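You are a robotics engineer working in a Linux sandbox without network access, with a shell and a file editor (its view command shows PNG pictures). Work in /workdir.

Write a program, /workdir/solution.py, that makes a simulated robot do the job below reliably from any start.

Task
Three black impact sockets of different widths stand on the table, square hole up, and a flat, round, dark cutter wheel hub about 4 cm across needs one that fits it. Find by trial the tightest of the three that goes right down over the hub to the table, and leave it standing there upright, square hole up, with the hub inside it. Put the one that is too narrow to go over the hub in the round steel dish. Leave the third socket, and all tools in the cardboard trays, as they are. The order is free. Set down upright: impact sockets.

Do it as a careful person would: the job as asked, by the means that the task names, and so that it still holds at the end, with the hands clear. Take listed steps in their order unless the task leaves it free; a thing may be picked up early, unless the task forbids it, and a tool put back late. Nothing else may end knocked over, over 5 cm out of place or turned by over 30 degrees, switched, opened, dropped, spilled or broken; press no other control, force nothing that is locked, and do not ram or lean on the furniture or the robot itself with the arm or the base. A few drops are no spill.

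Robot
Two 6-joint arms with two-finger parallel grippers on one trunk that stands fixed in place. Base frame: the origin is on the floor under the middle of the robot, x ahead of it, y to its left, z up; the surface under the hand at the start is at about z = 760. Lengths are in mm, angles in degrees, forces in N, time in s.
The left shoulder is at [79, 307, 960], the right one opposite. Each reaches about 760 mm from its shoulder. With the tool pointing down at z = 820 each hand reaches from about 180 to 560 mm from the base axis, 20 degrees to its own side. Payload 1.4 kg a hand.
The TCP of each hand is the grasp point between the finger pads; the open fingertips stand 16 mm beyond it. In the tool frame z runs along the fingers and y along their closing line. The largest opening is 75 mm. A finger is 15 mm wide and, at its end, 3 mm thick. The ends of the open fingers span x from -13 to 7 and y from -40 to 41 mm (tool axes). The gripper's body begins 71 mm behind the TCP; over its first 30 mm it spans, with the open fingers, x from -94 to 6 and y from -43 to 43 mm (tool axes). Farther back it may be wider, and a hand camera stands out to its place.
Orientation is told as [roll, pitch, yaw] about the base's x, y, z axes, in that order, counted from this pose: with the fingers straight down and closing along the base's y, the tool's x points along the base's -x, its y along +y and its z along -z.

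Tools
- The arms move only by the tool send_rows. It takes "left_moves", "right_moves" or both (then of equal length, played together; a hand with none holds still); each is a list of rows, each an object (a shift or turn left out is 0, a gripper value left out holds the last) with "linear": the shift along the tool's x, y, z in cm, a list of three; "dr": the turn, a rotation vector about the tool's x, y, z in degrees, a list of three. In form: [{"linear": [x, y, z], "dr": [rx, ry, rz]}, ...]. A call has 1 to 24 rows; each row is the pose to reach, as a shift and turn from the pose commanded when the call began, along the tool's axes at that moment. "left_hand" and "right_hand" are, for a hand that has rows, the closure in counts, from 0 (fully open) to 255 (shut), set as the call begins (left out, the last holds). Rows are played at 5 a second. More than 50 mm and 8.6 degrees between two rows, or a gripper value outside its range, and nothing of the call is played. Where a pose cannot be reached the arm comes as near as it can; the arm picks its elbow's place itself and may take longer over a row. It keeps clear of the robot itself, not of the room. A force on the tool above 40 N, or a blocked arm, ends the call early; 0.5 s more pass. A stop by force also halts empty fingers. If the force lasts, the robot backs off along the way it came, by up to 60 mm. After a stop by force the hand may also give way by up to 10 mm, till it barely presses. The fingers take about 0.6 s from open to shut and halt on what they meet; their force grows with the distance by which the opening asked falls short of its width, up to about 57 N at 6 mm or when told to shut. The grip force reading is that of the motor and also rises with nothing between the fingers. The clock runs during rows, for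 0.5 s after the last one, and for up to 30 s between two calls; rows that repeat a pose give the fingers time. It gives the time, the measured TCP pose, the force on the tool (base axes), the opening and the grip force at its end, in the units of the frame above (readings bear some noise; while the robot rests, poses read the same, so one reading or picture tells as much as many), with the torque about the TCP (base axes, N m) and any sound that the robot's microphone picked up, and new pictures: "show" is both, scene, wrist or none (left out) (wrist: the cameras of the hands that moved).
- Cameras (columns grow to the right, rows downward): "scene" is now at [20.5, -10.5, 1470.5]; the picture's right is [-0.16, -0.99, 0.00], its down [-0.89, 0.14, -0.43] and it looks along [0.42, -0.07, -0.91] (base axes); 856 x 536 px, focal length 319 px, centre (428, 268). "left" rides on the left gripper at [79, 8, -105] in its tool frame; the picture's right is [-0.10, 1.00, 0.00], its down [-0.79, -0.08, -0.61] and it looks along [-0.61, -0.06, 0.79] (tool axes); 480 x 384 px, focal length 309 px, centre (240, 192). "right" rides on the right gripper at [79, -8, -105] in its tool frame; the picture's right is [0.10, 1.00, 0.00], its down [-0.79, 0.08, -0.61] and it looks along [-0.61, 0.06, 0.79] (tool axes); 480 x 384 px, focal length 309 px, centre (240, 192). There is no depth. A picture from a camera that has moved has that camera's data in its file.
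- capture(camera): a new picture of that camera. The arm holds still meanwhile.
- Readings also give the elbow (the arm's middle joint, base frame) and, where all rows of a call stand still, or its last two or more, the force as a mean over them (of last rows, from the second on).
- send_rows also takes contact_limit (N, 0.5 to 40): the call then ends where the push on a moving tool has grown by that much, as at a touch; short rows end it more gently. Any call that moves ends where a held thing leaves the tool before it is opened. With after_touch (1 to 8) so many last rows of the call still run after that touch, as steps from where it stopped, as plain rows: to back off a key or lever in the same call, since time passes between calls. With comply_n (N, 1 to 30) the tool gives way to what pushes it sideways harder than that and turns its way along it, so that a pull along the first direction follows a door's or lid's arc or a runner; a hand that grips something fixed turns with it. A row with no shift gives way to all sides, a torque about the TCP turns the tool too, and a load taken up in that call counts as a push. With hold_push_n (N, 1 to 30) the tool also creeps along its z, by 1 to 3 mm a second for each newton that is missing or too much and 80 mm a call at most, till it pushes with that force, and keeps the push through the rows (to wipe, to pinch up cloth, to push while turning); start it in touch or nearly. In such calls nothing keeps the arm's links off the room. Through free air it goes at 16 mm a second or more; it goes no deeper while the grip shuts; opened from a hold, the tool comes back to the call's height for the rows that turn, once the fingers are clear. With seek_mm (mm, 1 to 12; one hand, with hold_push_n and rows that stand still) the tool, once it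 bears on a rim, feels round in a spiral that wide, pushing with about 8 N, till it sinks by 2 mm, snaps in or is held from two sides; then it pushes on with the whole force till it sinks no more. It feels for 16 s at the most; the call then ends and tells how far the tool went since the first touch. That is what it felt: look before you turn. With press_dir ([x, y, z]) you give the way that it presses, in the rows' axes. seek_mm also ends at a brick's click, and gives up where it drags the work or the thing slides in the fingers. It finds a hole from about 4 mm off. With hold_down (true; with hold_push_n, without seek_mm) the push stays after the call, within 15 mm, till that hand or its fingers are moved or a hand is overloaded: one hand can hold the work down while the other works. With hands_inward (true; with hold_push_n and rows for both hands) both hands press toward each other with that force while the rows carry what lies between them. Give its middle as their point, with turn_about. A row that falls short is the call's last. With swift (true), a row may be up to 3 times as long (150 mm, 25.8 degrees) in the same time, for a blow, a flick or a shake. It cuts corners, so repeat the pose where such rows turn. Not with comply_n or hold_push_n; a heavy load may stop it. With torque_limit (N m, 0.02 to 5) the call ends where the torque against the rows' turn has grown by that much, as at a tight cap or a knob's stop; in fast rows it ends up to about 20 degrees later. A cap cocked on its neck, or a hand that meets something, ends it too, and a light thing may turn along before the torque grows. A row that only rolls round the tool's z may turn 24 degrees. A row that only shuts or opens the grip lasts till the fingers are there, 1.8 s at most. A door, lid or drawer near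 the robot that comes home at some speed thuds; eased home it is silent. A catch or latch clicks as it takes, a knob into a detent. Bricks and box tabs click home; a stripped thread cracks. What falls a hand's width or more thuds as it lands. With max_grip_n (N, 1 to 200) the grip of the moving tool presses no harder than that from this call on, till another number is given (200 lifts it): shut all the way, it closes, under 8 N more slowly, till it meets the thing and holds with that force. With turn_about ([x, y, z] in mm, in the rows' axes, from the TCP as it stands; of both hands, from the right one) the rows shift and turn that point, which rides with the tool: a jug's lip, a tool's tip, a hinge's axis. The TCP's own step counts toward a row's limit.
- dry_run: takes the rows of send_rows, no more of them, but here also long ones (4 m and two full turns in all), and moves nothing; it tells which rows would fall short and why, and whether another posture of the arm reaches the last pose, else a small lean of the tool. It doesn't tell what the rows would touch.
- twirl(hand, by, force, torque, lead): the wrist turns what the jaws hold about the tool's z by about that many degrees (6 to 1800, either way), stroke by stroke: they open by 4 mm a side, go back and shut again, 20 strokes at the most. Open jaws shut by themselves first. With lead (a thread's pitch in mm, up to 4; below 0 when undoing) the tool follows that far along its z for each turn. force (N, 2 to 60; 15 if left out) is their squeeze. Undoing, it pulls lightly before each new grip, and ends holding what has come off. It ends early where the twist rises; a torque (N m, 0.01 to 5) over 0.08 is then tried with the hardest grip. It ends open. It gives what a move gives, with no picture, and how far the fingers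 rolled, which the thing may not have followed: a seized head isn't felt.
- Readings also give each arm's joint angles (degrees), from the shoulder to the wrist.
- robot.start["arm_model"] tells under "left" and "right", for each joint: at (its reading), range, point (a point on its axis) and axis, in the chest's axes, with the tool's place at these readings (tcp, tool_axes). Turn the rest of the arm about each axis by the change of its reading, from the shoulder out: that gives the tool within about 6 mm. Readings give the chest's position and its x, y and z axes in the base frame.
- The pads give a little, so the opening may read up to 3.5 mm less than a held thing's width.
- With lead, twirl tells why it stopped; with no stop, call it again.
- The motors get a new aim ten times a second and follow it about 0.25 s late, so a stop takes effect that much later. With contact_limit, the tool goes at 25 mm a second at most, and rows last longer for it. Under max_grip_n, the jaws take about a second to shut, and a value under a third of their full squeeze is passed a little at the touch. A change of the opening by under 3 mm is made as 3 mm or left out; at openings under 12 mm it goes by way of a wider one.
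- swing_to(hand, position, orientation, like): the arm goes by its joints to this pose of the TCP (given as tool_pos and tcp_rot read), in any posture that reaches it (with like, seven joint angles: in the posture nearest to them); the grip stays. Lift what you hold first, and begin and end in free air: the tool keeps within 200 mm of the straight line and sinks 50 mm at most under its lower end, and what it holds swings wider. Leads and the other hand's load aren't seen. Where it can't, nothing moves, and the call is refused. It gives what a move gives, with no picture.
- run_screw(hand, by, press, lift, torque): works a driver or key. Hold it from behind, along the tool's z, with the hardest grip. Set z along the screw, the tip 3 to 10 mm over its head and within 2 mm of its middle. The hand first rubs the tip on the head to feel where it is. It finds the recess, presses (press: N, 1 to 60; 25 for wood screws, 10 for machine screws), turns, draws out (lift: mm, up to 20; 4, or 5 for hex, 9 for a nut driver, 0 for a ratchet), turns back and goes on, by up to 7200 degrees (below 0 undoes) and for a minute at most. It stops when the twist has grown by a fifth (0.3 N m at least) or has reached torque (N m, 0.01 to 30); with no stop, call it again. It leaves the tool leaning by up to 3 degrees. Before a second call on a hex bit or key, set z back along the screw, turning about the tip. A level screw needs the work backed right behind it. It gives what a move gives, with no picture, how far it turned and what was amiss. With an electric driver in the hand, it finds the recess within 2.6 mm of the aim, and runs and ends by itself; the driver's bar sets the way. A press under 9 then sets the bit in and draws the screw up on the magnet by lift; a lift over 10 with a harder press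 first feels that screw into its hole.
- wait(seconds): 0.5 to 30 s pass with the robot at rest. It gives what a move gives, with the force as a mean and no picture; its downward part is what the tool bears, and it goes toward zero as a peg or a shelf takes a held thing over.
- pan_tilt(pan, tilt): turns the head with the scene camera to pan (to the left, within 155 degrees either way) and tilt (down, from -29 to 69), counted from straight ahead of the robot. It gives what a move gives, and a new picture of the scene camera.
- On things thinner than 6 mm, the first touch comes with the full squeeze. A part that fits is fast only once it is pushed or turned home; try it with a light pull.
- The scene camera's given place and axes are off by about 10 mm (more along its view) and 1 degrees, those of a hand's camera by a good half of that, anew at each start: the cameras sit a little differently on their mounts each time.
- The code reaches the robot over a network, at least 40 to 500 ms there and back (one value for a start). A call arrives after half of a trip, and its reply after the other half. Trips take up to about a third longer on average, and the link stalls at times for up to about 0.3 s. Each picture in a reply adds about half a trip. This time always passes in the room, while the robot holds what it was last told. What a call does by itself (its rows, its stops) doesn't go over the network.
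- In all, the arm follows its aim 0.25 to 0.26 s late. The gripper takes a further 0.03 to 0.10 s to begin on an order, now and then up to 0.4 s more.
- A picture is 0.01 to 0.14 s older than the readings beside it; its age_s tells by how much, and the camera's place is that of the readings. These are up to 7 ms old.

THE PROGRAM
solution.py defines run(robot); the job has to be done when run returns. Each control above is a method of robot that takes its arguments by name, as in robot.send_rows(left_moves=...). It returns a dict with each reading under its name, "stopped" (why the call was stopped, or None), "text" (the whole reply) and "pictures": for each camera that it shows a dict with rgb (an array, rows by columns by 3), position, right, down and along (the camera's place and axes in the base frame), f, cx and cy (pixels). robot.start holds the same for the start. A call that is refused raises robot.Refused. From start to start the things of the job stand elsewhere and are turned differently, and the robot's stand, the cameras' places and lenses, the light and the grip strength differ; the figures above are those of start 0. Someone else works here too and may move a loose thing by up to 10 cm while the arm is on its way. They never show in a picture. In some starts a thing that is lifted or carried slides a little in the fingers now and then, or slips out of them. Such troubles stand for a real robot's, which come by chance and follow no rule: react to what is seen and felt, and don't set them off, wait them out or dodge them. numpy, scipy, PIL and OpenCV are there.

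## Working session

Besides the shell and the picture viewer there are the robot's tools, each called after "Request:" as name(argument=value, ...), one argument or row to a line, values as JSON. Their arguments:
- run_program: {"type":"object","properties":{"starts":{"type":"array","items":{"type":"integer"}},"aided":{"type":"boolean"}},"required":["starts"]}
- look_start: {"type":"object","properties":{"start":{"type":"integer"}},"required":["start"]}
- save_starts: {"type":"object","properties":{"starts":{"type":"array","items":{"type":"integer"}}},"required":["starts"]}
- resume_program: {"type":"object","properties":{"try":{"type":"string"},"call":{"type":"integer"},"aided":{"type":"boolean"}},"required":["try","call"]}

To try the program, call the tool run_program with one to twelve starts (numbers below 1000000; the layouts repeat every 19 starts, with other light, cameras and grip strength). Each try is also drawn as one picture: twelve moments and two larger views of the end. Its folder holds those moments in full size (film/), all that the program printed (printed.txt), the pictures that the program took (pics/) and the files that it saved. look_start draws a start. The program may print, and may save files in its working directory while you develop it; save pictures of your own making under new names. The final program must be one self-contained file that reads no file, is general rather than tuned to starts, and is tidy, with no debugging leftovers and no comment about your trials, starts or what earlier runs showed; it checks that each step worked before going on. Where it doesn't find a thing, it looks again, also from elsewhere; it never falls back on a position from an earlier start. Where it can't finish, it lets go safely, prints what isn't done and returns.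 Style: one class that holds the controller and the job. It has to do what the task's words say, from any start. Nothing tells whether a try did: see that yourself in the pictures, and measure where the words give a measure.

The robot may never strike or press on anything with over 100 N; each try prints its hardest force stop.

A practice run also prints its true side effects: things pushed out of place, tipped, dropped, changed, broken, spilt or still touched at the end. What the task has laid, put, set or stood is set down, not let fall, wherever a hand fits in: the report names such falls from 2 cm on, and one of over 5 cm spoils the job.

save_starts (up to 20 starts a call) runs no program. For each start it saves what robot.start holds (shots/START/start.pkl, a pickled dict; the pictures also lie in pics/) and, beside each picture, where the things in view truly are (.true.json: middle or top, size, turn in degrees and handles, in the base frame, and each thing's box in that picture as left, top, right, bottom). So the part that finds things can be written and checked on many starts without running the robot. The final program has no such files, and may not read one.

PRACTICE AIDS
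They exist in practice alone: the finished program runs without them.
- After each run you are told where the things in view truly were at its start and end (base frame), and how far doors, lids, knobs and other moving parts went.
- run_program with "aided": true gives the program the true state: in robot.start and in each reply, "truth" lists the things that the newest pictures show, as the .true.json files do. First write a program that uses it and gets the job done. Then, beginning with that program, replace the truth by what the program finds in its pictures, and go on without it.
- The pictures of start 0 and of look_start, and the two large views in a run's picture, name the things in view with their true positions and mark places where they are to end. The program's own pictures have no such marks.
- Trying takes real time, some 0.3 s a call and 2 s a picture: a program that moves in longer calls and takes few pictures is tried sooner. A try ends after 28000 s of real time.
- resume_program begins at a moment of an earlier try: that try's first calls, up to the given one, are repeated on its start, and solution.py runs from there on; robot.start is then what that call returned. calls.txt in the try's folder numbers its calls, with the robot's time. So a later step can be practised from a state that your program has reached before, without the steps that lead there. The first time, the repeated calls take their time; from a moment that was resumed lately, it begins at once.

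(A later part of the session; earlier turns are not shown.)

```bash
cd /workdir; ls; ls dev runs; cat dev/base.py; cat dev/e5.py
```

```text
dev
pics
runs
shots
solution.py
start0
dev:
base.py
chk.py
e1.py
e2.py
e3.py
e4.py
e5.py
id1.py
id2.py
kin.py
mont.py

runs:
002_start0
003_start0
003_start2
004_start8
005_start2
006_start8
007_start4
007_start8
import numpy as np, pickle
from scipy.spatial.transform import Rotation as Rot
R0=np.diag([-1.,1,-1])
def rpy2R(r): return Rot.from_euler('xyz',r,degrees=True).as_matrix()@R0
def R2rpy(R): return Rot.from_matrix(R@R0).as_euler('xyz',degrees=True)
def pose(head,tilt):
    return Rot.from_euler('z',head,degrees=True).as_matrix()@Rot.from_euler('y',-tilt,degrees=True).as_matrix()@R0
class B:
    def __init__(s,robot):
        s.r=robot; s.last=robot.start; s.log=[('start',robot.start)]
        s.cmd={k:s.read(k) for k in('left','right')}
        s.base={'left':np.array([60,300.]),'right':np.array([60,-300.])}
    def read(s,k): return np.array(s.last[k+'_tool_pos']),rpy2R(s.last[k+'_tcp_rot'])
    def head(s,k,p): d=np.array(p[:2])-s.base[k]; return np.degrees(np.arctan2(d[1],d[0]))
    def note(s,tag,r,k=None):
        s.last=r; s.log.append((tag,r))
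        if k:
            p,R=s.read(k); cp,cR=s.cmd[k]
            print(tag,'t',r['t'],'pos',p,'err',(p-cp).round(1),'rot err',np.degrees(Rot.from_matrix(R@cR.T).as_rotvec()).round(1),'F',r[k+'_contact_force'],'T',r[k+'_ft_torque'],'w',r[k+'_gripper_width'],r[k+'_grasp_force'],'q',r[k+'_joint angles'],r['stopped'])
        return r
    def go(s,k,p,R=None,step=30,turn=6,hold=0,tag='',hand=None,**kw):
        cp,cR=s.cmd[k]; R=cR if R is None else R; p=np.array(p,float)
        d=cR.T@(p-cp); w=np.degrees(Rot.from_matrix(cR.T@R).as_rotvec())
        n=int(max(1,np.ceil(np.linalg.norm(d)/step),np.ceil(np.linalg.norm(w)/turn))); n=min(n,24-hold)
        rows=[{'linear':list(map(float,d*f/10)),'dr':list(map(float,w*f))} for f in list(np.arange(1,n+1)/n)+[1]*hold]
        a={k+'_moves':rows,**kw}
        if hand is not None: a[k+'_hand']=hand
        r=s.r.send_rows(**a); s.cmd[k]=(p,R)
        return s.note(tag,r,k)
    def cap(s,c,tag=''):
        return s.note(tag,s.r.capture(camera=c))
    def truth(s,name):
        for t,r in reversed(s.log):
            for o in r.get('truth',[]) or []:
                if o['name'].startswith(name): return np.array(o['centre'])
    def save(s): pickle.dump(s.log,open('log.pkl','wb'))

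from scipy.optimize import least_squares
class Arm:
    def __init__(s,start,side):
        m=start['arm_model'][side]; s.m=m
        s.idx=[0,1,3,4,5,6]
        s.c=np.array(start['chest position'])
        s.at=np.array(m['at'])[s.idx]; s.rng=np.array(m['range'])[s.idx]
        s.pt=np.array(m['point'])[s.idx]+s.c; s.ax=np.array(m['axis'])[s.idx]
        s.ax/=np.linalg.norm(s.ax,axis=1)[:,None]
        s.p0=np.array(m['tcp'])+s.c; s.R0=Rot.from_matrix(np.array(m['tool_axes']).T).as_matrix()
    def fk(s,q,all=False):
        R=np.eye(3);t=np.zeros(3);pts=[];axs=[]
        for i in range(6):
            pts.append(R@s.pt[i]+t);axs.append(R@s.ax[i])
            Ri=Rot.from_rotvec(s.ax[i]*np.radians(q[i]-s.at[i])).as_matrix()
            t=t+R@(s.pt[i]-Ri@s.pt[i]);R=R@Ri
        if all: return R@s.p0+t,R@s.R0,np.array(pts),np.array(axs)
        return R@s.p0+t,R@s.R0
    def ik(s,p,R,q0=None):
        def f(q):
            a,B=s.fk(q); return np.r_[a-p,200*Rot.from_matrix(B@R.T).as_rotvec()]
        r=least_squares(f,s.at if q0 is None else np.clip(q0,s.rng[:,0]+.01,s.rng[:,1]-.01),bounds=(s.rng[:,0],s.rng[:,1]))
        return r.x,np.linalg.norm(r.fun)
    def lever(s,q):
        p,R,pts,axs=s.fk(q,True)
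        return np.array([np.cross(p-pts[i],[0,0,-1.])@axs[i] for i in range(6)])/1000
KP=np.array([80,80,80,12,12,12.])
class J:
    """joint-space driver with feed-forward"""
    def __init__(s,b,k):
        s.b=b;s.k=k;s.A=Arm(b.r.start,k);s.W=0;s.q=s.A.at.copy();s.des=b.read(k);s.rec=[]
    def meas(s):
        P,R=s.b.read(s.k); return s.A.ik(P,R,np.array(s.b.last[s.k+'_joint angles'])[s.A.idx])[0]
    def sag(s,q,W): return np.degrees(s.A.lever(q)*W/KP)
    def play(s,qs,tag,hand=None,**kw):
        cp,cR=s.b.cmd[s.k]; rows=[]
        for q in qs:
            p,R=s.A.fk(q)
            rows.append({'linear':list(map(float,cR.T@(p-cp)/10)),'dr':list(map(float,np.degrees(Rot.from_matrix(cR.T@R).as_rotvec())))})
        a={s.k+'_moves':rows,**kw}
        if hand is not None: a[s.k+'_hand']=hand
        r=s.b.r.send_rows(**a); s.b.cmd[s.k]=(p,R); s.b.last=r; s.b.log.append((tag,r))
        qm=s.meas(); P,RR=s.b.read(s.k)
        print(tag,r['t'],'lag %.1f %.1f'%(np.linalg.norm(P-p),np.degrees(Rot.from_matrix(RR@R.T).magnitude())),'err',(P-s.des[0]).round(1),'dq',(qm-qs[-1]).round(2),'F',r[s.k+'_contact_force'],'w',r[s.k+'_gripper_width'],r['stopped'] or '')
        s.rec.append((tag,np.array(qs),qm,r['stopped'],s.W,s.des))
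        if r['stopped']:
            s.b.cmd[s.k]=s.A.fk(qm-s.sag(qm,s.W)); s.des=(P,RR)
        return r
    def go(s,p,R=None,W=None,step=25,turn=4,hold=0,n=None,tag='',**kw):
        p0,R0_=s.des; R=R0_ if R is None else R; W=s.W if W is None else W; p=np.array(p,float)
        w=Rot.from_matrix(R@R0_.T).as_rotvec()
        if n is None: n=int(max(1,np.ceil(np.linalg.norm(p-p0)/step),np.ceil(np.degrees(np.linalg.norm(w))/turn),np.ceil(abs(W-s.W)/1.5)))
        n=min(n,24-hold); qs=[]
        for f in np.arange(1,n+1)/n:
            s.q,e=s.A.ik(p0+(p-p0)*f,Rot.from_rotvec(w*f).as_matrix()@R0_,s.q)
            qs.append(s.q-s.sag(s.q,s.W+(W-s.W)*f))
        s.W=W; s.des=(p,R)
        return s.play(qs+qs[-1:]*hold,tag,**kw)
def _swing(s,p=None,R=None,W=None,step=15,tag='',dq=None):
    p0,R0_=s.des; R=R0_ if R is None else R; W=s.W if W is None else W; p=p0 if p is None else np.array(p,float)
    w=Rot.from_matrix(R@R0_.T).as_rotvec()
    n=int(max(1,np.ceil(np.linalg.norm(p-p0)/step),np.ceil(np.degrees(np.linalg.norm(w))/4),np.ceil(abs(W-s.W)/2.2)))
    W0=s.W
    for f in np.arange(1,n+1)/n:
        s.des=(p0+(p-p0)*f,Rot.from_rotvec(w*f).as_matrix()@R0_); s.W=W0+(W-W0)*f
        s.q,e=s.A.ik(*s.des,s.q)
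        r=s.jump(s.q-s.sag(s.q,s.W),tag)
    return r
def _jump(s,qc,tag):
    cp,cR=s.A.fk(qc); b=s.b; t0=b.last['t']
    r=b.r.swing_to(hand=s.k,position=list(map(float,cp)),orientation=list(map(float,R2rpy(cR))),like=list(map(float,np.insert(qc,2,0))))
    b.last=r; b.log.append((tag,r)); b.cmd[s.k]=(cp,cR); P,RR=b.read(s.k); qm=s.meas(); s.qc=qc
    print(tag,'dt %.1f'%(r['t']-t0),'lag %.1f'%np.linalg.norm(P-cp),'err',(P-s.des[0]).round(1),'dq',(qm-qc).round(2),'F',r[s.k+'_contact_force'],'w',r[s.k+'_gripper_width'],r['stopped'] or '')
    s.rec.append((tag,np.array([qc]),qm,r['stopped'],s.W,s.des))
    return r
J.swing=_swing; J.jump=_jump
def _cap(s,c,tag=''):
    r=dict(s.last); x=s.r.capture(camera=c); r['pictures']=x['pictures']; r['truth']=x.get('truth'); s.log.append((tag,r)); return r
B.cap=_cap
def run(robot):
    b=B(robot); np.set_printoptions(suppress=True,linewidth=200)
    js={k:J(b,k) for k in('left','right')}
    def park(k):
        sg=1 if k=='left' else -1; j=js[k]
        j.go(j.des[0]+[0,0,max(0,1000-j.des[0][2])],tag='rise')
        j.go([330,sg*440,1040],pose(sg*27,10),step=45,turn=7,tag='park')
    def tilt(k,*ps):
        d=max(np.linalg.norm(p[:2]-b.base[k]) for p in ps)
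        return float(np.interp(d,[560,640,700],[38,47,57]))
    def pick(k,name,T,W):
        j=js[k]; c=b.truth(name)
        for it in range(4):
            h=b.head(k,c); R=pose(h,T); z=R[:,2]; u=z*[1,1,0]/np.hypot(*z[:2])
            g=np.array([c[0],c[1],800.])
            if it==0: j.go(g-u*120+[0,0,110],R,tag=name+'_far',show='wrist')
            j.go(g-u*80+[0,0,50],R,tag=name+'_mid',hold=6,show='wrist'); c0=c; c=b.truth(name)
            if np.linalg.norm(c-c0)<3: break
        j.go(g-u*35+[0,0,25],R,step=12,tag=name+'_near',show='wrist')
        j.go(g,R,step=10,tag=name+'_at',show='wrist')
        r=j.go(g,R,hand=255,hold=3,tag=name+'_grip',show='wrist')
        j.swing(g+[0,0,5],W=W,tag='load'); j.swing(g+[0,0,55],tag='lift'); b.cap(k,name+'_lifted')
        return g
    def hover(k,name,T):
        j=js[k]; hub=b.truth('cutter'); t=np.array([hub[0],hub[1],800.])
        j.swing(t+[0,0,60],pose(b.head(k,hub),T),step=25,tag='carry'); b.cap(k,name+'_h60'); b.cap('scene',name+'_h60')
        for h in(45,35,25):
            j.swing(t+[0,0,h],step=6,tag='down'); b.cap(k,name+f'_h{h}')
        return t
    try:
        for k in js: park(k)
        r=robot.pan_tilt(pan=0,tilt=55); b.last=r; b.log.append(('survey',r))
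        k='right'; j=js[k]; T=tilt(k,b.truth('loose'),b.truth('cutter'),b.truth('steel parts'))
        pick(k,'loose',T,5.5); t=hover(k,'loose',T)
        j.swing(t+[0,0,10],W=1,step=6,tag='rest'); b.cap(k,'loose_rest')
        j.swing(t+[0,0,30],W=5.5,tag='up'); j.swing(t+[0,0,70],tag='up')
        d=b.truth('steel parts'); t=np.array([d[0],d[1],800.]); R=pose(b.head(k,d),T)
        j.swing((t+j.des[0])/2*[1,1,0]+[0,0,870],step=30,tag='carry'); b.cap(k,'dish_mid')
        j.swing(t+[0,0,70],R,step=30,tag='carry'); b.cap(k,'dish_h70'); b.cap('scene','dish_h70')
        j.swing(t+[0,0,35],step=10,tag='down'); b.cap(k,'dish_h35')
        j.swing(t+[0,0,0],step=5,tag='down')
        j.swing(b.read(k)[0],W=0,tag='unload'); b.cap(k,'dish_rest')
        j.go(j.des[0],hand=0,hold=3,tag='open',show='wrist')
        j.go(j.des[0]+[0,0,80],tag='away',show='wrist')
        park(k); b.cap('scene','after1')
        k='left'; j=js[k]; T=tilt(k,b.truth('large'),b.truth('cutter'))
        pick(k,'large',T,8.4); t=hover(k,'large',T)
        q=j.qc.copy()
        for i,a in ((3,.15),(4,.15),(5,.3),(0,.06)):
            for sg in [1]*8+[-1]*12+[1]*4:
                q[i]+=sg*a; j.jump(q.copy(),f'j{i}')
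        j.swing(t+[0,0,10],W=1,step=6,tag='rest'); b.cap(k,'large_rest')
        j.swing(b.read(k)[0],W=0,tag='unload')
        j.go(j.des[0],hand=0,hold=3,tag='open',show='wrist')
        j.go(j.des[0]+[0,0,80],tag='away',show='wrist')
        park(k); b.cap('scene','after2')
    finally:
        b.save(); pickle.dump({k:j.rec for k,j in js.items()},open('rec.pkl','wb'))
```

```bash
cd /workdir; ls runs/007_start8 runs/007_start8/film; cut -c1-220 runs/007_start8/printed.txt | head -120
```

```text
runs/007_start8:
calls.txt
film
film.png
log.pkl
pics
printed.txt
rec.pkl
solution.py

runs/007_start8/film:
00_0s.png
01_13s.png
02_29s.png
03_46s.png
04_62s.png
05_78s.png
06_89s.png
07_105s.png
08_124s.png
09_146s.png
10_171s.png
11_188s.png
rise 1.0 lag 1.3 0.2 err [-0.8  1.  -0.3] dq [-0.01 -0.47  0.68 -0.37  0.11 -0.01] F [-3.3, 2.6, -4.1] w 74.9 
park 3.2 lag 1.6 0.5 err [-1.4 -0.7 -0.3] dq [ 0.14 -0.67  0.85 -0.48  0.36  0.34] F [-5.8, -3.5, -4.6] w 74.9 
rise 4.2 lag 3.1 0.3 err [-1.   0.  -2.9] dq [ 0.02  0.01  0.7  -0.42 -0.06 -0.08] F [-2.8, -1.3, -3.6] w 74.9 
park 5.8 lag 2.2 0.5 err [-1.4  0.2 -1.7] dq [ 0.06 -0.21  0.65 -0.24  0.36  0.35] F [-4.8, 3.3, -5.6] w 74.9 
loose_far 11.0 lag 4.6 1.0 err [-4.4 -1.1  0.7] dq [-0.1  -0.58  0.12  1.37 -0.16  0.44] F [-7.9, -2.2, -0.2] w 74.9 
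loose_mid 13.4 lag 4.5 1.0 err [-3.7 -1.   2.3] dq [-0.09 -0.72  0.15  1.39 -0.16  0.45] F [-4.8, -1.5, 0.0] w 74.9 
loose_near 15.1 lag 4.9 0.6 err [ 0.2 -0.3  4.9] dq [-0.1  -0.6   0.16  0.15 -0.16  0.43] F [-8.5, -2.6, 1.1] w 74.9 
loose_at 16.7 lag 5.7 0.6 err [ 1.  -0.2  5.6] dq [-0.1  -0.48 -0.17  0.36 -0.16  0.43] F [-14.1, -3.9, 2.4] w 74.9 
loose_grip 18.6 lag 7.4 0.7 err [1.8 0.3 7.2] dq [-0.02 -0.65  0.06 -0.09  0.02  0.17] F [0.4, -1.8, 0.9] w 0.0 
load dt 0.8 lag 10.4 err [4.7 0.6 8. ] dq [-0.02  0.47  0.39  0.44  0.12  0.16] F [3.0, 0.0, -0.5] w 0.0 
load dt 0.8 lag 21.1 err [10.   2.3 15.5] dq [0.02 1.26 0.39 0.84 0.09 0.06] F [8.1, 1.7, -3.4] w 0.0 
load dt 0.8 lag 15.8 err [19.9  4.4 38.5] dq [0.   1.02 0.14 0.72 0.08 0.05] F [8.5, 1.2, -3.3] w 0.0 
lift dt 0.8 lag 15.7 err [21.3  4.1 38.3] dq [-0.04  1.22  0.25 -0.19  0.13  0.08] F [-2.0, 0.3, -2.2] w 0.0 
lift dt 0.8 lag 13.1 err [21.6  4.3 40.9] dq [-0.03  1.02  0.35 -0.48  0.15  0.08] F [5.0, 1.2, -1.4] w 0.0 
lift dt 0.8 lag 14.8 err [20.2  4.1 39.3] dq [-0.04  1.04  0.47 -0.31  0.05  0.03] F [3.3, 0.2, -3.2] w 0.0 
lift dt 0.8 lag 17.3 err [19.9  4.2 36.8] dq [-0.02  1.43  0.14 -0.18  0.07  0.04] F [-3.8, -0.9, -3.8] w 0.0 
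carry dt 0.9 lag 8.1 err [22.   4.1 45.4] dq [-0.17  0.94 -0.4   0.02 -0.08  0.02] F [14.7, 2.9, 0.1] w 0.0 
carry dt 0.8 lag 10.1 err [21.6  5.3 42.7] dq [-0.09  1.39 -1.17  0.92  0.08  0.06] F [12.7, 4.2, 0.0] w 0.0 
carry dt 0.9 lag 9.9 err [20.9  5.8 42.4] dq [-0.09  1.2  -0.89  0.9   0.09  0.  ] F [7.8, 3.4, -0.2] w 0.0 
carry dt 0.8 lag 9.8 err [21.2  6.1 42.1] dq [-0.18  1.18 -0.77  0.69 -0.1  -0.05] F [14.1, 5.2, -0.5] w 0.0 
carry dt 0.8 lag 10.3 err [20.4  7.4 41.2] dq [-0.13  1.09 -0.46  0.44 -0.14 -0.09] F [6.4, 3.2, -0.2] w 0.0 
down dt 1.0 lag 6.1 err [20.5  7.5 45.4] dq [-0.12  0.55 -0.14  0.26 -0.14 -0.09] F [10.9, 4.6, -0.4] w 0.0 
down dt 0.8 lag 0.8 err [21.6  8.4 51.2] dq [-0.08  0.19 -0.46  0.43 -0.1  -0.06] F [1.6, 2.6, 1.2] w 0.0 
down dt 0.8 lag 4.4 err [21.9  8.9 55.6] dq [-0.07 -0.28 -0.31  0.35 -0.18 -0.11] F [-2.5, -1.7, 1.8] w 0.0 
down dt 0.9 lag 8.4 err [21.8  9.3 59.6] dq [-0.02 -0.74 -0.25  0.54 -0.14 -0.08] F [6.0, 1.5, 0.8] w 0.0 
down dt 0.7 lag 10.3 err [22.8  8.9 61.4] dq [-0.08 -0.92 -0.11  0.28 -0.1  -0.06] F [0.1, -0.2, 1.1] w 0.0 
down dt 0.9 lag 9.8 err [23.2  8.9 60.8] dq [-0.1  -0.78 -0.39  0.62 -0.12 -0.07] F [-1.4, -0.4, 1.4] w 0.0 
down dt 0.8 lag 10.0 err [23.2  9.2 61. ] dq [-0.07 -0.92 -0.11  0.37 -0.09 -0.06] F [-0.1, -0.6, 1.5] w 0.0 
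rest dt 0.9 lag 12.0 err [20.2  7.9 48.2] dq [-0.09 -0.66 -0.66  0.21 -0.2  -0.12] F [2.1, 0.5, 0.6] w 0.0 
rest dt 0.8 lag 9.9 err [13.6  5.2 32.2] dq [-0.07 -0.73 -0.11 -0.21 -0.16 -0.17] F [-5.0, -2.7, 1.1] w 0.0 
rest dt 0.8 lag 10.8 err [ 8.1  2.1 19.2] dq [-0.17 -0.73 -0.29 -0.07 -0.27 -0.12] F [-4.2, -2.4, 2.1] w 0.0 
up dt 0.9 lag 10.3 err [ 8.3  2.5 12.9] dq [-0.12  0.63  0.38  0.04 -0.14 -0.03] F [-2.0, -0.6, -0.5] w 0.0 
up dt 0.8 lag 16.3 err [13.2  5.1 21. ] dq [-0.09  1.14  0.41  0.05 -0.2  -0.07] F [7.2, 2.0, -2.4] w 0.0 
up dt 0.8 lag 16.0 err [18.8  7.5 35.5] dq [-0.06  1.08  0.4   0.17 -0.1  -0.  ] F [-1.1, -0.6, -2.5] w 0.0 
up dt 0.8 lag 14.3 err [20.4  8.1 37. ] dq [-0.06  1.25  0.2  -0.39 -0.08 -0.05] F [0.6, 0.2, -3.0] w 0.0 
up dt 0.8 lag 13.9 err [19.5  7.4 37.5] dq [-0.09  1.04  0.47 -0.45 -0.11 -0.07] F [-0.7, 0.7, -2.4] w 0.0 
up dt 0.8 lag 13.7 err [19.1  7.1 37.9] dq [-0.1   1.04  0.42 -0.38 -0.12 -0.08] F [-0.5, -0.3, -3.1] w 0.0 
carry dt 0.8 lag 7.6 err [20.6  8.6 43.1] dq [ 0.03  0.98 -0.6   0.34  0.03  0.47] F [9.9, 3.9, 0.3] w 0.0 
carry dt 0.8 lag 10.7 err [20.2  7.2 39.1] dq [ 0.1   1.14 -0.42  0.42  0.35  0.18] F [4.6, 2.7, -1.0] w 0.0 
carry dt 0.8 lag 8.9 err [20.5  6.6 40.1] dq [ 0.04  0.91 -0.18  0.15  0.16  0.49] F [8.2, 2.7, 0.0] w 0.0 
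carry dt 0.9 lag 9.0 err [20.6  5.5 39.3] dq [ 0.11  0.92 -0.3   0.4   0.41  0.09] F [8.5, 1.3, -1.3] w 0.0 
carry dt 0.8 lag 7.9 err [21.2  4.4 39.7] dq [-0.    0.96 -0.62  0.69  0.21  0.35] F [8.6, 1.9, -1.3] w 0.0 
carry dt 0.9 lag 8.7 err [21.   6.  39.1] dq [ 0.14  0.98 -0.5   0.56 -0.22 -0.12] F [5.4, 0.9, -1.0] w 0.0 
carry dt 0.8 lag 9.3 err [21.2  5.2 38.3] dq [ 0.12  0.95 -0.16  0.09 -0.31 -0.28] F [7.7, 1.2, -0.4] w 0.0 
carry dt 0.8 lag 9.5 err [21.5  4.4 38.1] dq [ 0.12  1.02 -0.34  0.35 -0.36 -0.44] F [5.3, 1.0, -0.4] w 0.0 
carry dt 0.8 lag 8.0 err [21.7  4.  39.7] dq [ 0.11  0.83 -0.27  0.3  -0.52 -0.3 ] F [9.6, 0.5, -0.5] w 0.0 
carry dt 0.8 lag 8.7 err [21.3  3.  39. ] dq [ 0.06  0.78 -0.01  0.11 -0.63 -0.41] F [1.2, 0.8, -0.1] w 0.0 
carry dt 0.8 lag 8.6 err [21.1  3.6 39.7] dq [ 0.25  0.65  0.06  0.17 -0.37 -0.29] F [6.7, -0.1, -0.5] w 0.0 
down dt 1.0 lag 4.1 err [24.   1.4 51. ] dq [ 0.09 -0.12 -0.5   0.39 -0.23 -0.31] F [3.5, -0.2, 1.2] w 0.0 
down dt 0.8 lag 9.6 err [24.3  1.4 56.6] dq [ 0.09 -0.81 -0.25  0.32 -0.23 -0.31] F [-0.9, 0.5, 2.4] w 0.0 
down dt 0.8 lag 8.2 err [24.6  1.3 55. ] dq [ 0.1  -0.7  -0.26  0.41 -0.13 -0.25] F [-0.4, 0.5, 2.0] w 0.0 
down dt 0.8 lag 8.5 err [24.9  1.1 55.3] dq [ 0.08 -0.8  -0.17  0.4  -0.15 -0.26] F [1.3, 0.9, 1.5] w 0.0 
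down dt 0.9 lag 8.6 err [25.4  1.4 55.3] dq [ 0.09 -0.8  -0.1   0.23 -0.23 -0.31] F [-3.7, -0.2, 3.0] w 0.0 
down dt 0.8 lag 8.6 err [25.9  1.5 55.1] dq [ 0.1  -0.73 -0.28  0.43 -0.22 -0.3 ] F [0.9, -0.2, 2.2] w 0.0 
down dt 0.7 lag 8.7 err [26.2  1.2 55.2] dq [ 0.09 -0.78 -0.14  0.24 -0.14 -0.26] F [0.6, -0.4, 3.0] w 0.0 
down dt 0.8 lag 8.7 err [26.9  1.5 55. ] dq [ 0.12 -0.67 -0.4   0.48 -0.11 -0.24] F [-0.6, 0.6, 0.8] w 0.0 
down dt 0.8 lag 8.0 err [26.8  1.4 54.2] dq [ 0.11 -0.69 -0.19  0.27 -0.12 -0.25] F [-1.5, -0.5, 2.5] w 0.0 
down dt 0.8 lag 9.3 err [27.6  1.4 55.4] dq [ 0.11 -0.75 -0.31  0.35 -0.12 -0.25] F [0.6, 0.7, 1.7] w 0.0 
down dt 0.8 lag 9.0 err [27.5  1.2 55.1] dq [ 0.09 -0.81 -0.13  0.23 -0.14 -0.26] F [0.7, 0.4, 2.3] w 0.0 
unload dt 0.8 lag 4.3 err [20.1  1.5 41.4] dq [ 0.16 -0.72  0.89 -0.84  0.02 -0.24] F [-8.5, 0.1, 0.4] w 0.0 
unload dt 0.8 lag 4.9 err [16.1  1.  33. ] dq [ 0.11 -0.64  0.77 -1.08 -0.01 -0.27] F [-3.2, 0.2, 0.7] w 0.0 
unload dt 0.8 lag 5.7 err [10.7  0.5 24.6] dq [ 0.02 -0.73  0.53 -0.54 -0.18 -0.33] F [-6.1, -1.3, 0.8] w 0.0 
unload dt 0.9 lag 5.7 err [ 5.   1.2 15.1] dq [ 0.11 -0.92  0.97 -0.91 -0.1  -0.29] F [-7.4, 0.4, 0.8] w 0.0 
unload dt 0.8 lag 4.6 err [0.2 0.7 4.5] dq [ 0.07 -0.7   0.7  -0.68 -0.04 -0.26] F [-9.3, -0.6, 0.9] w 0.0 
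open 65.7 lag 4.8 0.8 err [0.3 0.7 4.7] dq [ 0.07 -0.69  0.63 -0.63 -0.04 -0.26] F [-5.6, -0.5, 0.2] w 74.9 
away 67.1 lag 11.5 0.7 err [ -1.4   0.  -11.4] dq [-0.01  0.43  1.44 -1.26 -0.12 -0.26] F [2.4, 0.7, -2.3] w 74.9 
rise 68.3 lag 14.6 1.0 err [  1.3   0.1 -14.5] dq [-0.    0.86  1.21 -1.15 -0.11 -0.25] F [-1.0, -0.4, -2.2] w 74.9 
park 70.9 lag 4.6 0.6 err [ 4.3 -0.9 -1.5] dq [ 0.14  0.39 -0.11 -0.78 -0.    0.53] F [4.8, -3.0, 2.5] w 74.9 
large_far 75.2 lag 4.9 0.9 err [-3.3  3.6  0.6] dq [-0.18 -0.82  0.93  0.15  0.38  0.63] F [-0.9, 1.2, -0.3] w 74.9 
large_mid 77.7 lag 4.5 0.8 err [-2.3  3.2  2.3] dq [-0.17 -0.8   0.66  0.41  0.3   0.57] F [-5.5, 1.6, 1.9] w 74.9 
large_near 79.3 lag 6.6 1.2 err [1.2 1.7 6.3] dq [-0.14 -0.86  0.72 -0.7   0.32  0.63] F [-10.5, 4.0, 0.4] w 74.9 
large_at 81.0 lag 6.9 1.1 err [0.8 0.1 6.9] dq [-0.1  -1.07  1.18 -1.05 -0.13  0.6 ] F [-11.3, 3.3, 1.9] w 74.9 
large_grip 82.6 lag 7.6 1.1 err [-0.4 -3.   7. ] dq [ 0.03 -0.93  0.65 -0.36 -0.82  0.33] F [-7.3, 2.8, 1.2] w 56.9 
load dt 0.8 lag 17.2 err [ 0.  -3.8  6.6] dq [ 0.09  0.28  0.88  1.5  -0.77  0.37] F [-12.9, 3.8, -1.5] w 56.9 
load dt 0.8 lag 39.6 err [ 0.6 -3.4  7.1] dq [ 0.05  1.23  1.6   2.94 -0.72  0.4 ] F [-6.1, 0.7, -4.0] w 56.9 
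load dt 0.8 lag 64.0 err [ 0.3 -2.4  6.4] dq [ 0.01  2.34  1.84  5.3  -0.61  0.27] F [-15.7, 6.5, -3.2] w 56.9 
load dt 0.8 lag 86.8 err [ 0.8 -2.4  7. ] dq [ 0.11  3.27  2.52  6.78 -0.2   0.2 ] F [-5.0, 1.6, -7.5] w 56.9 
lift dt 0.8 lag 97.3 err [ 1.  -1.4 -4.6] dq [ 0.    4.54  2.63  5.62 -0.29  0.15] F [0.1, -0.1, -10.7] w 56.9 
lift dt 0.8 lag 108.1 err [ -3.6  -0.2 -14.6] dq [ 0.08  4.98  3.07  6.24 -0.13  0.2 ] F [-7.7, 3.2, -10.7] w 56.9 
lift dt 0.8 lag 104.9 err [ -1.8   0.4 -12. ] dq [-0.05  4.98  2.62  6.52 -0.26  0.18] F [8.4, -2.7, -12.1] w 56.9 
lift dt 0.8 lag 105.5 err [ -2.7   0.1 -12.7] dq [ 0.01  4.79  3.1   6.34 -0.21  0.21] F [-2.4, 1.0, -11.7] w 56.6 
carry dt 0.9 lag 102.2 err [-0.4  2.4 -9.4] dq [-0.16  4.63  2.92  6.28  0.12  0.16] F [6.7, -3.2, -11.7] w 56.6 
carry dt 0.8 lag 71.5 err [12.6 -3.3 18.5] dq [-0.1   3.97  0.95  4.43  0.3  -0.  ] F [1.7, -0.5, -4.9] w 58.1 
carry dt 0.6 lag 35.8 err [30.9 13.8 64.7] dq [-2.06 -0.01  3.04 -0.16  0.21 -0.01] F [-8.6, 3.6, -0.3] w 0.0 stopped (left hand): the held thing left the tool; the commanded pose is now the measured one
carry dt 0.9 lag 9.3 err [ 27.8 -13.   97.8] dq [-0.05 -0.7  -0.09 -0.02  0.18  0.05] F [-7.7, 4.1, 0.4] w 0.0 
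carry dt 0.8 lag 6.6 err [ 26.9 -12.5  95.3] dq [-0.13 -0.56 -0.03  0.2   0.16  0.05] F [-11.7, 6.2, -1.5] w 0.0 
carry dt 0.8 lag 8.0 err [ 26.9 -13.5  97.5] dq [-0.15 -0.43 -0.39  0.16  0.11  0.08] F [-15.3, 8.7, -1.1] w 0.0 
down dt 1.0 lag 12.7 err [ 27.2 -13.8 102.3] dq [-0.14 -0.59 -1.08  0.92  0.12  0.09] F [6.1, -2.8, 2.3] w 0.0 
down dt 0.8 lag 9.2 err [ 26.5 -14.3  98.9] dq [-0.06 -0.64 -0.54  0.82  0.19  0.12] F [-3.8, 2.1, 1.1] w 0.0 
down dt 0.8 lag 11.6 err [ 27.1 -14.7 101.3] dq [-0.06 -0.7  -0.88  1.13  0.2   0.12] F [0.4, -0.3, 1.1] w 0.0 
down dt 0.9 lag 12.4 err [ 27.7 -15.2 102.1] dq [-0.04 -0.85 -0.62  0.8   0.21  0.12] F [7.2, -3.5, 2.4] w 0.0 
down dt 0.8 lag 10.9 err [ 28.3 -15.9 100.5] dq [-0.01 -0.6  -0.82  0.85  0.24  0.13] F [7.7, -3.3, 1.9] w 0.0 
down dt 0.9 lag 10.1 err [ 28.2 -15.5  99.7] dq [-0.04 -0.71 -0.68  1.12  0.21  0.12] F [-2.5, 2.3, 1.6] w 0.0 
down dt 0.7 lag 12.0 err [ 29.5 -16.2 101.5] dq [-0.05 -0.73 -0.73  0.78  0.21  0.12] F [-2.9, 1.1, 0.5] w 0.0 
j3 dt 0.9 lag 4.9 err [ 28.2 -15.6  93.9] dq [-0.03 -0.67  0.48 -0.13  0.22  0.13] F [-7.7, 4.7, 1.5] w 0.0 
j3 dt 0.8 lag 5.7 err [ 28.2 -15.8  94.2] dq [-0.02 -0.72  0.6  -0.45  0.23  0.13] F [2.2, -1.9, 1.3] w 0.0 
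j3 dt 0.8 lag 5.5 err [ 28.2 -15.5  93.4] dq [-0.11 -0.5   0.1  -0.02 -0.14 -0.01] F [-5.5, 3.7, 0.3] w 0.0 
j3 dt 0.8 lag 5.7 err [ 27.7 -15.7  93.1] dq [-0.04 -0.55  0.17 -0.1   0.03  0.01] F [-7.7, 5.4, 0.2] w 0.0 
j3 dt 0.7 lag 6.6 err [ 27.8 -15.7  93.5] dq [-0.05 -0.52  0.04 -0.14  0.03  0.01] F [1.4, -2.1, 0.4] w 0.0 
j3 dt 0.8 lag 6.8 err [ 27.8 -15.6  93.1] dq [-0.06 -0.53  0.14 -0.39  0.02  0.01] F [0.6, -0.2, 0.8] w 0.0 
j3 dt 0.8 lag 6.5 err [ 26.9 -15.   92.3] dq [-0.07 -0.44 -0.34  0.46 -0.    0.04] F [-8.9, 4.6, -0.4] w 0.0 
j3 dt 0.8 lag 7.2 err [ 26.8 -15.3  92.5] dq [-0.04 -0.42 -0.43  0.37  0.03  0.05] F [-2.5, 1.0, 0.3] w 0.0 
j3 dt 0.7 lag 6.7 err [ 26.9 -15.1  92.5] dq [-0.06 -0.43 -0.42  0.52  0.01  0.05] F [1.6, -1.1, 0.8] w 0.0 
j3 dt 0.8 lag 6.6 err [ 27.6 -15.8  92.9] dq [-0.04 -0.47 -0.02 -0.19  0.03  0.05] F [4.2, -2.4, 0.6] w 0.0 
j3 dt 0.8 lag 4.7 err [ 27.4 -15.3  91.6] dq [-0.07 -0.43  0.04  0.06  0.    0.04] F [2.8, -1.4, 0.2] w 0.0 
j3 dt 0.8 lag 4.7 err [ 27.6 -15.   92. ] dq [-0.1  -0.44 -0.04  0.3  -0.03  0.03] F [4.4, -3.5, 0.7] w 0.0 
j3 dt 0.8 lag 4.7 err [ 27.7 -15.6  92.6] dq [-0.06 -0.46  0.04  0.2   0.01  0.05] F [0.6, -0.7, 0.2] w 0.0 
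j3 dt 0.8 lag 4.0 err [ 27.6 -15.7  92.4] dq [-0.04 -0.38 -0.15  0.56  0.02  0.05] F [-4.7, 2.7, 0.5] w 0.0 
j3 dt 0.7 lag 3.7 err [ 27.6 -15.8  92.6] dq [-0.04 -0.46  0.03  0.5   0.03  0.05] F [-0.8, -0.1, 1.2] w 0.0 
j3 dt 0.8 lag 3.9 err [ 28.1 -15.9  93.4] dq [-0.05 -0.36 -0.26  0.75  0.02  0.05] F [-7.0, 4.2, -0.4] w 0.0 
j3 dt 0.8 lag 4.1 err [ 28.9 -16.5  94.2] dq [-0.04 -0.3  -0.23  0.41  0.03  0.05] F [-0.1, -0.2, 1.3] w 0.0 
j3 dt 0.8 lag 3.6 err [ 28.9 -16.5  94.2] dq [-0.04 -0.3  -0.23  0.56  0.03  0.05] F [-0.7, 0.3, 0.8] w 0.0 
j3 dt 0.7 lag 3.1 err [ 28.9 -16.5  94.2] dq [-0.04 -0.3  -0.23  0.71  0.03  0.05] F [-0.8, 1.6, -0.3] w 0.0 
j3 dt 0.8 lag 4.0 err [ 29.1 -16.6  95.6] dq [-0.04 -0.34 -0.4   0.96  0.02  0.05] F [-5.1, 3.2, -0.5] w 0.0 
j3 dt 0.8 lag 5.5 err [ 29.4 -17.   96.7] dq [-0.02 -0.34 -0.47  0.69  0.04  0.06] F [1.8, -0.1, 0.6] w 0.0 
j3 dt 0.8 lag 1.8 err [ 29.  -16.2  92.2] dq [-0.07 -0.34  0.39 -0.12 -0.    0.04] F [4.1, -2.5, 0.2] w 0.0 
j3 dt 0.8 lag 2.1 err [ 28.9 -16.2  92.1] dq [-0.07 -0.37  0.48 -0.33  0.    0.04] F [3.6, -2.0, 0.8] w 0.0 
j3 dt 0.7 lag 2.9 err [ 27.7 -16.6  86.8] dq [ 0.   -0.18  0.97 -0.77 -0.03  0.03] F [-7.1, 4.6, 0.2] w 0.0 
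j4 dt 0.8 lag 1.2 err [ 28.  -15.9  88.7] dq [-0.05 -0.39  1.03 -0.72 -0.13  0.05] F [-5.5, 2.8, -0.6] w 0.0 
j4 dt 0.8 lag 1.3 err [ 28.3 -15.4  88.7] dq [-0.1  -0.38  1.02 -0.71 -0.33  0.03] F [-6.7, 3.4, 0.2] w 0.0 
```

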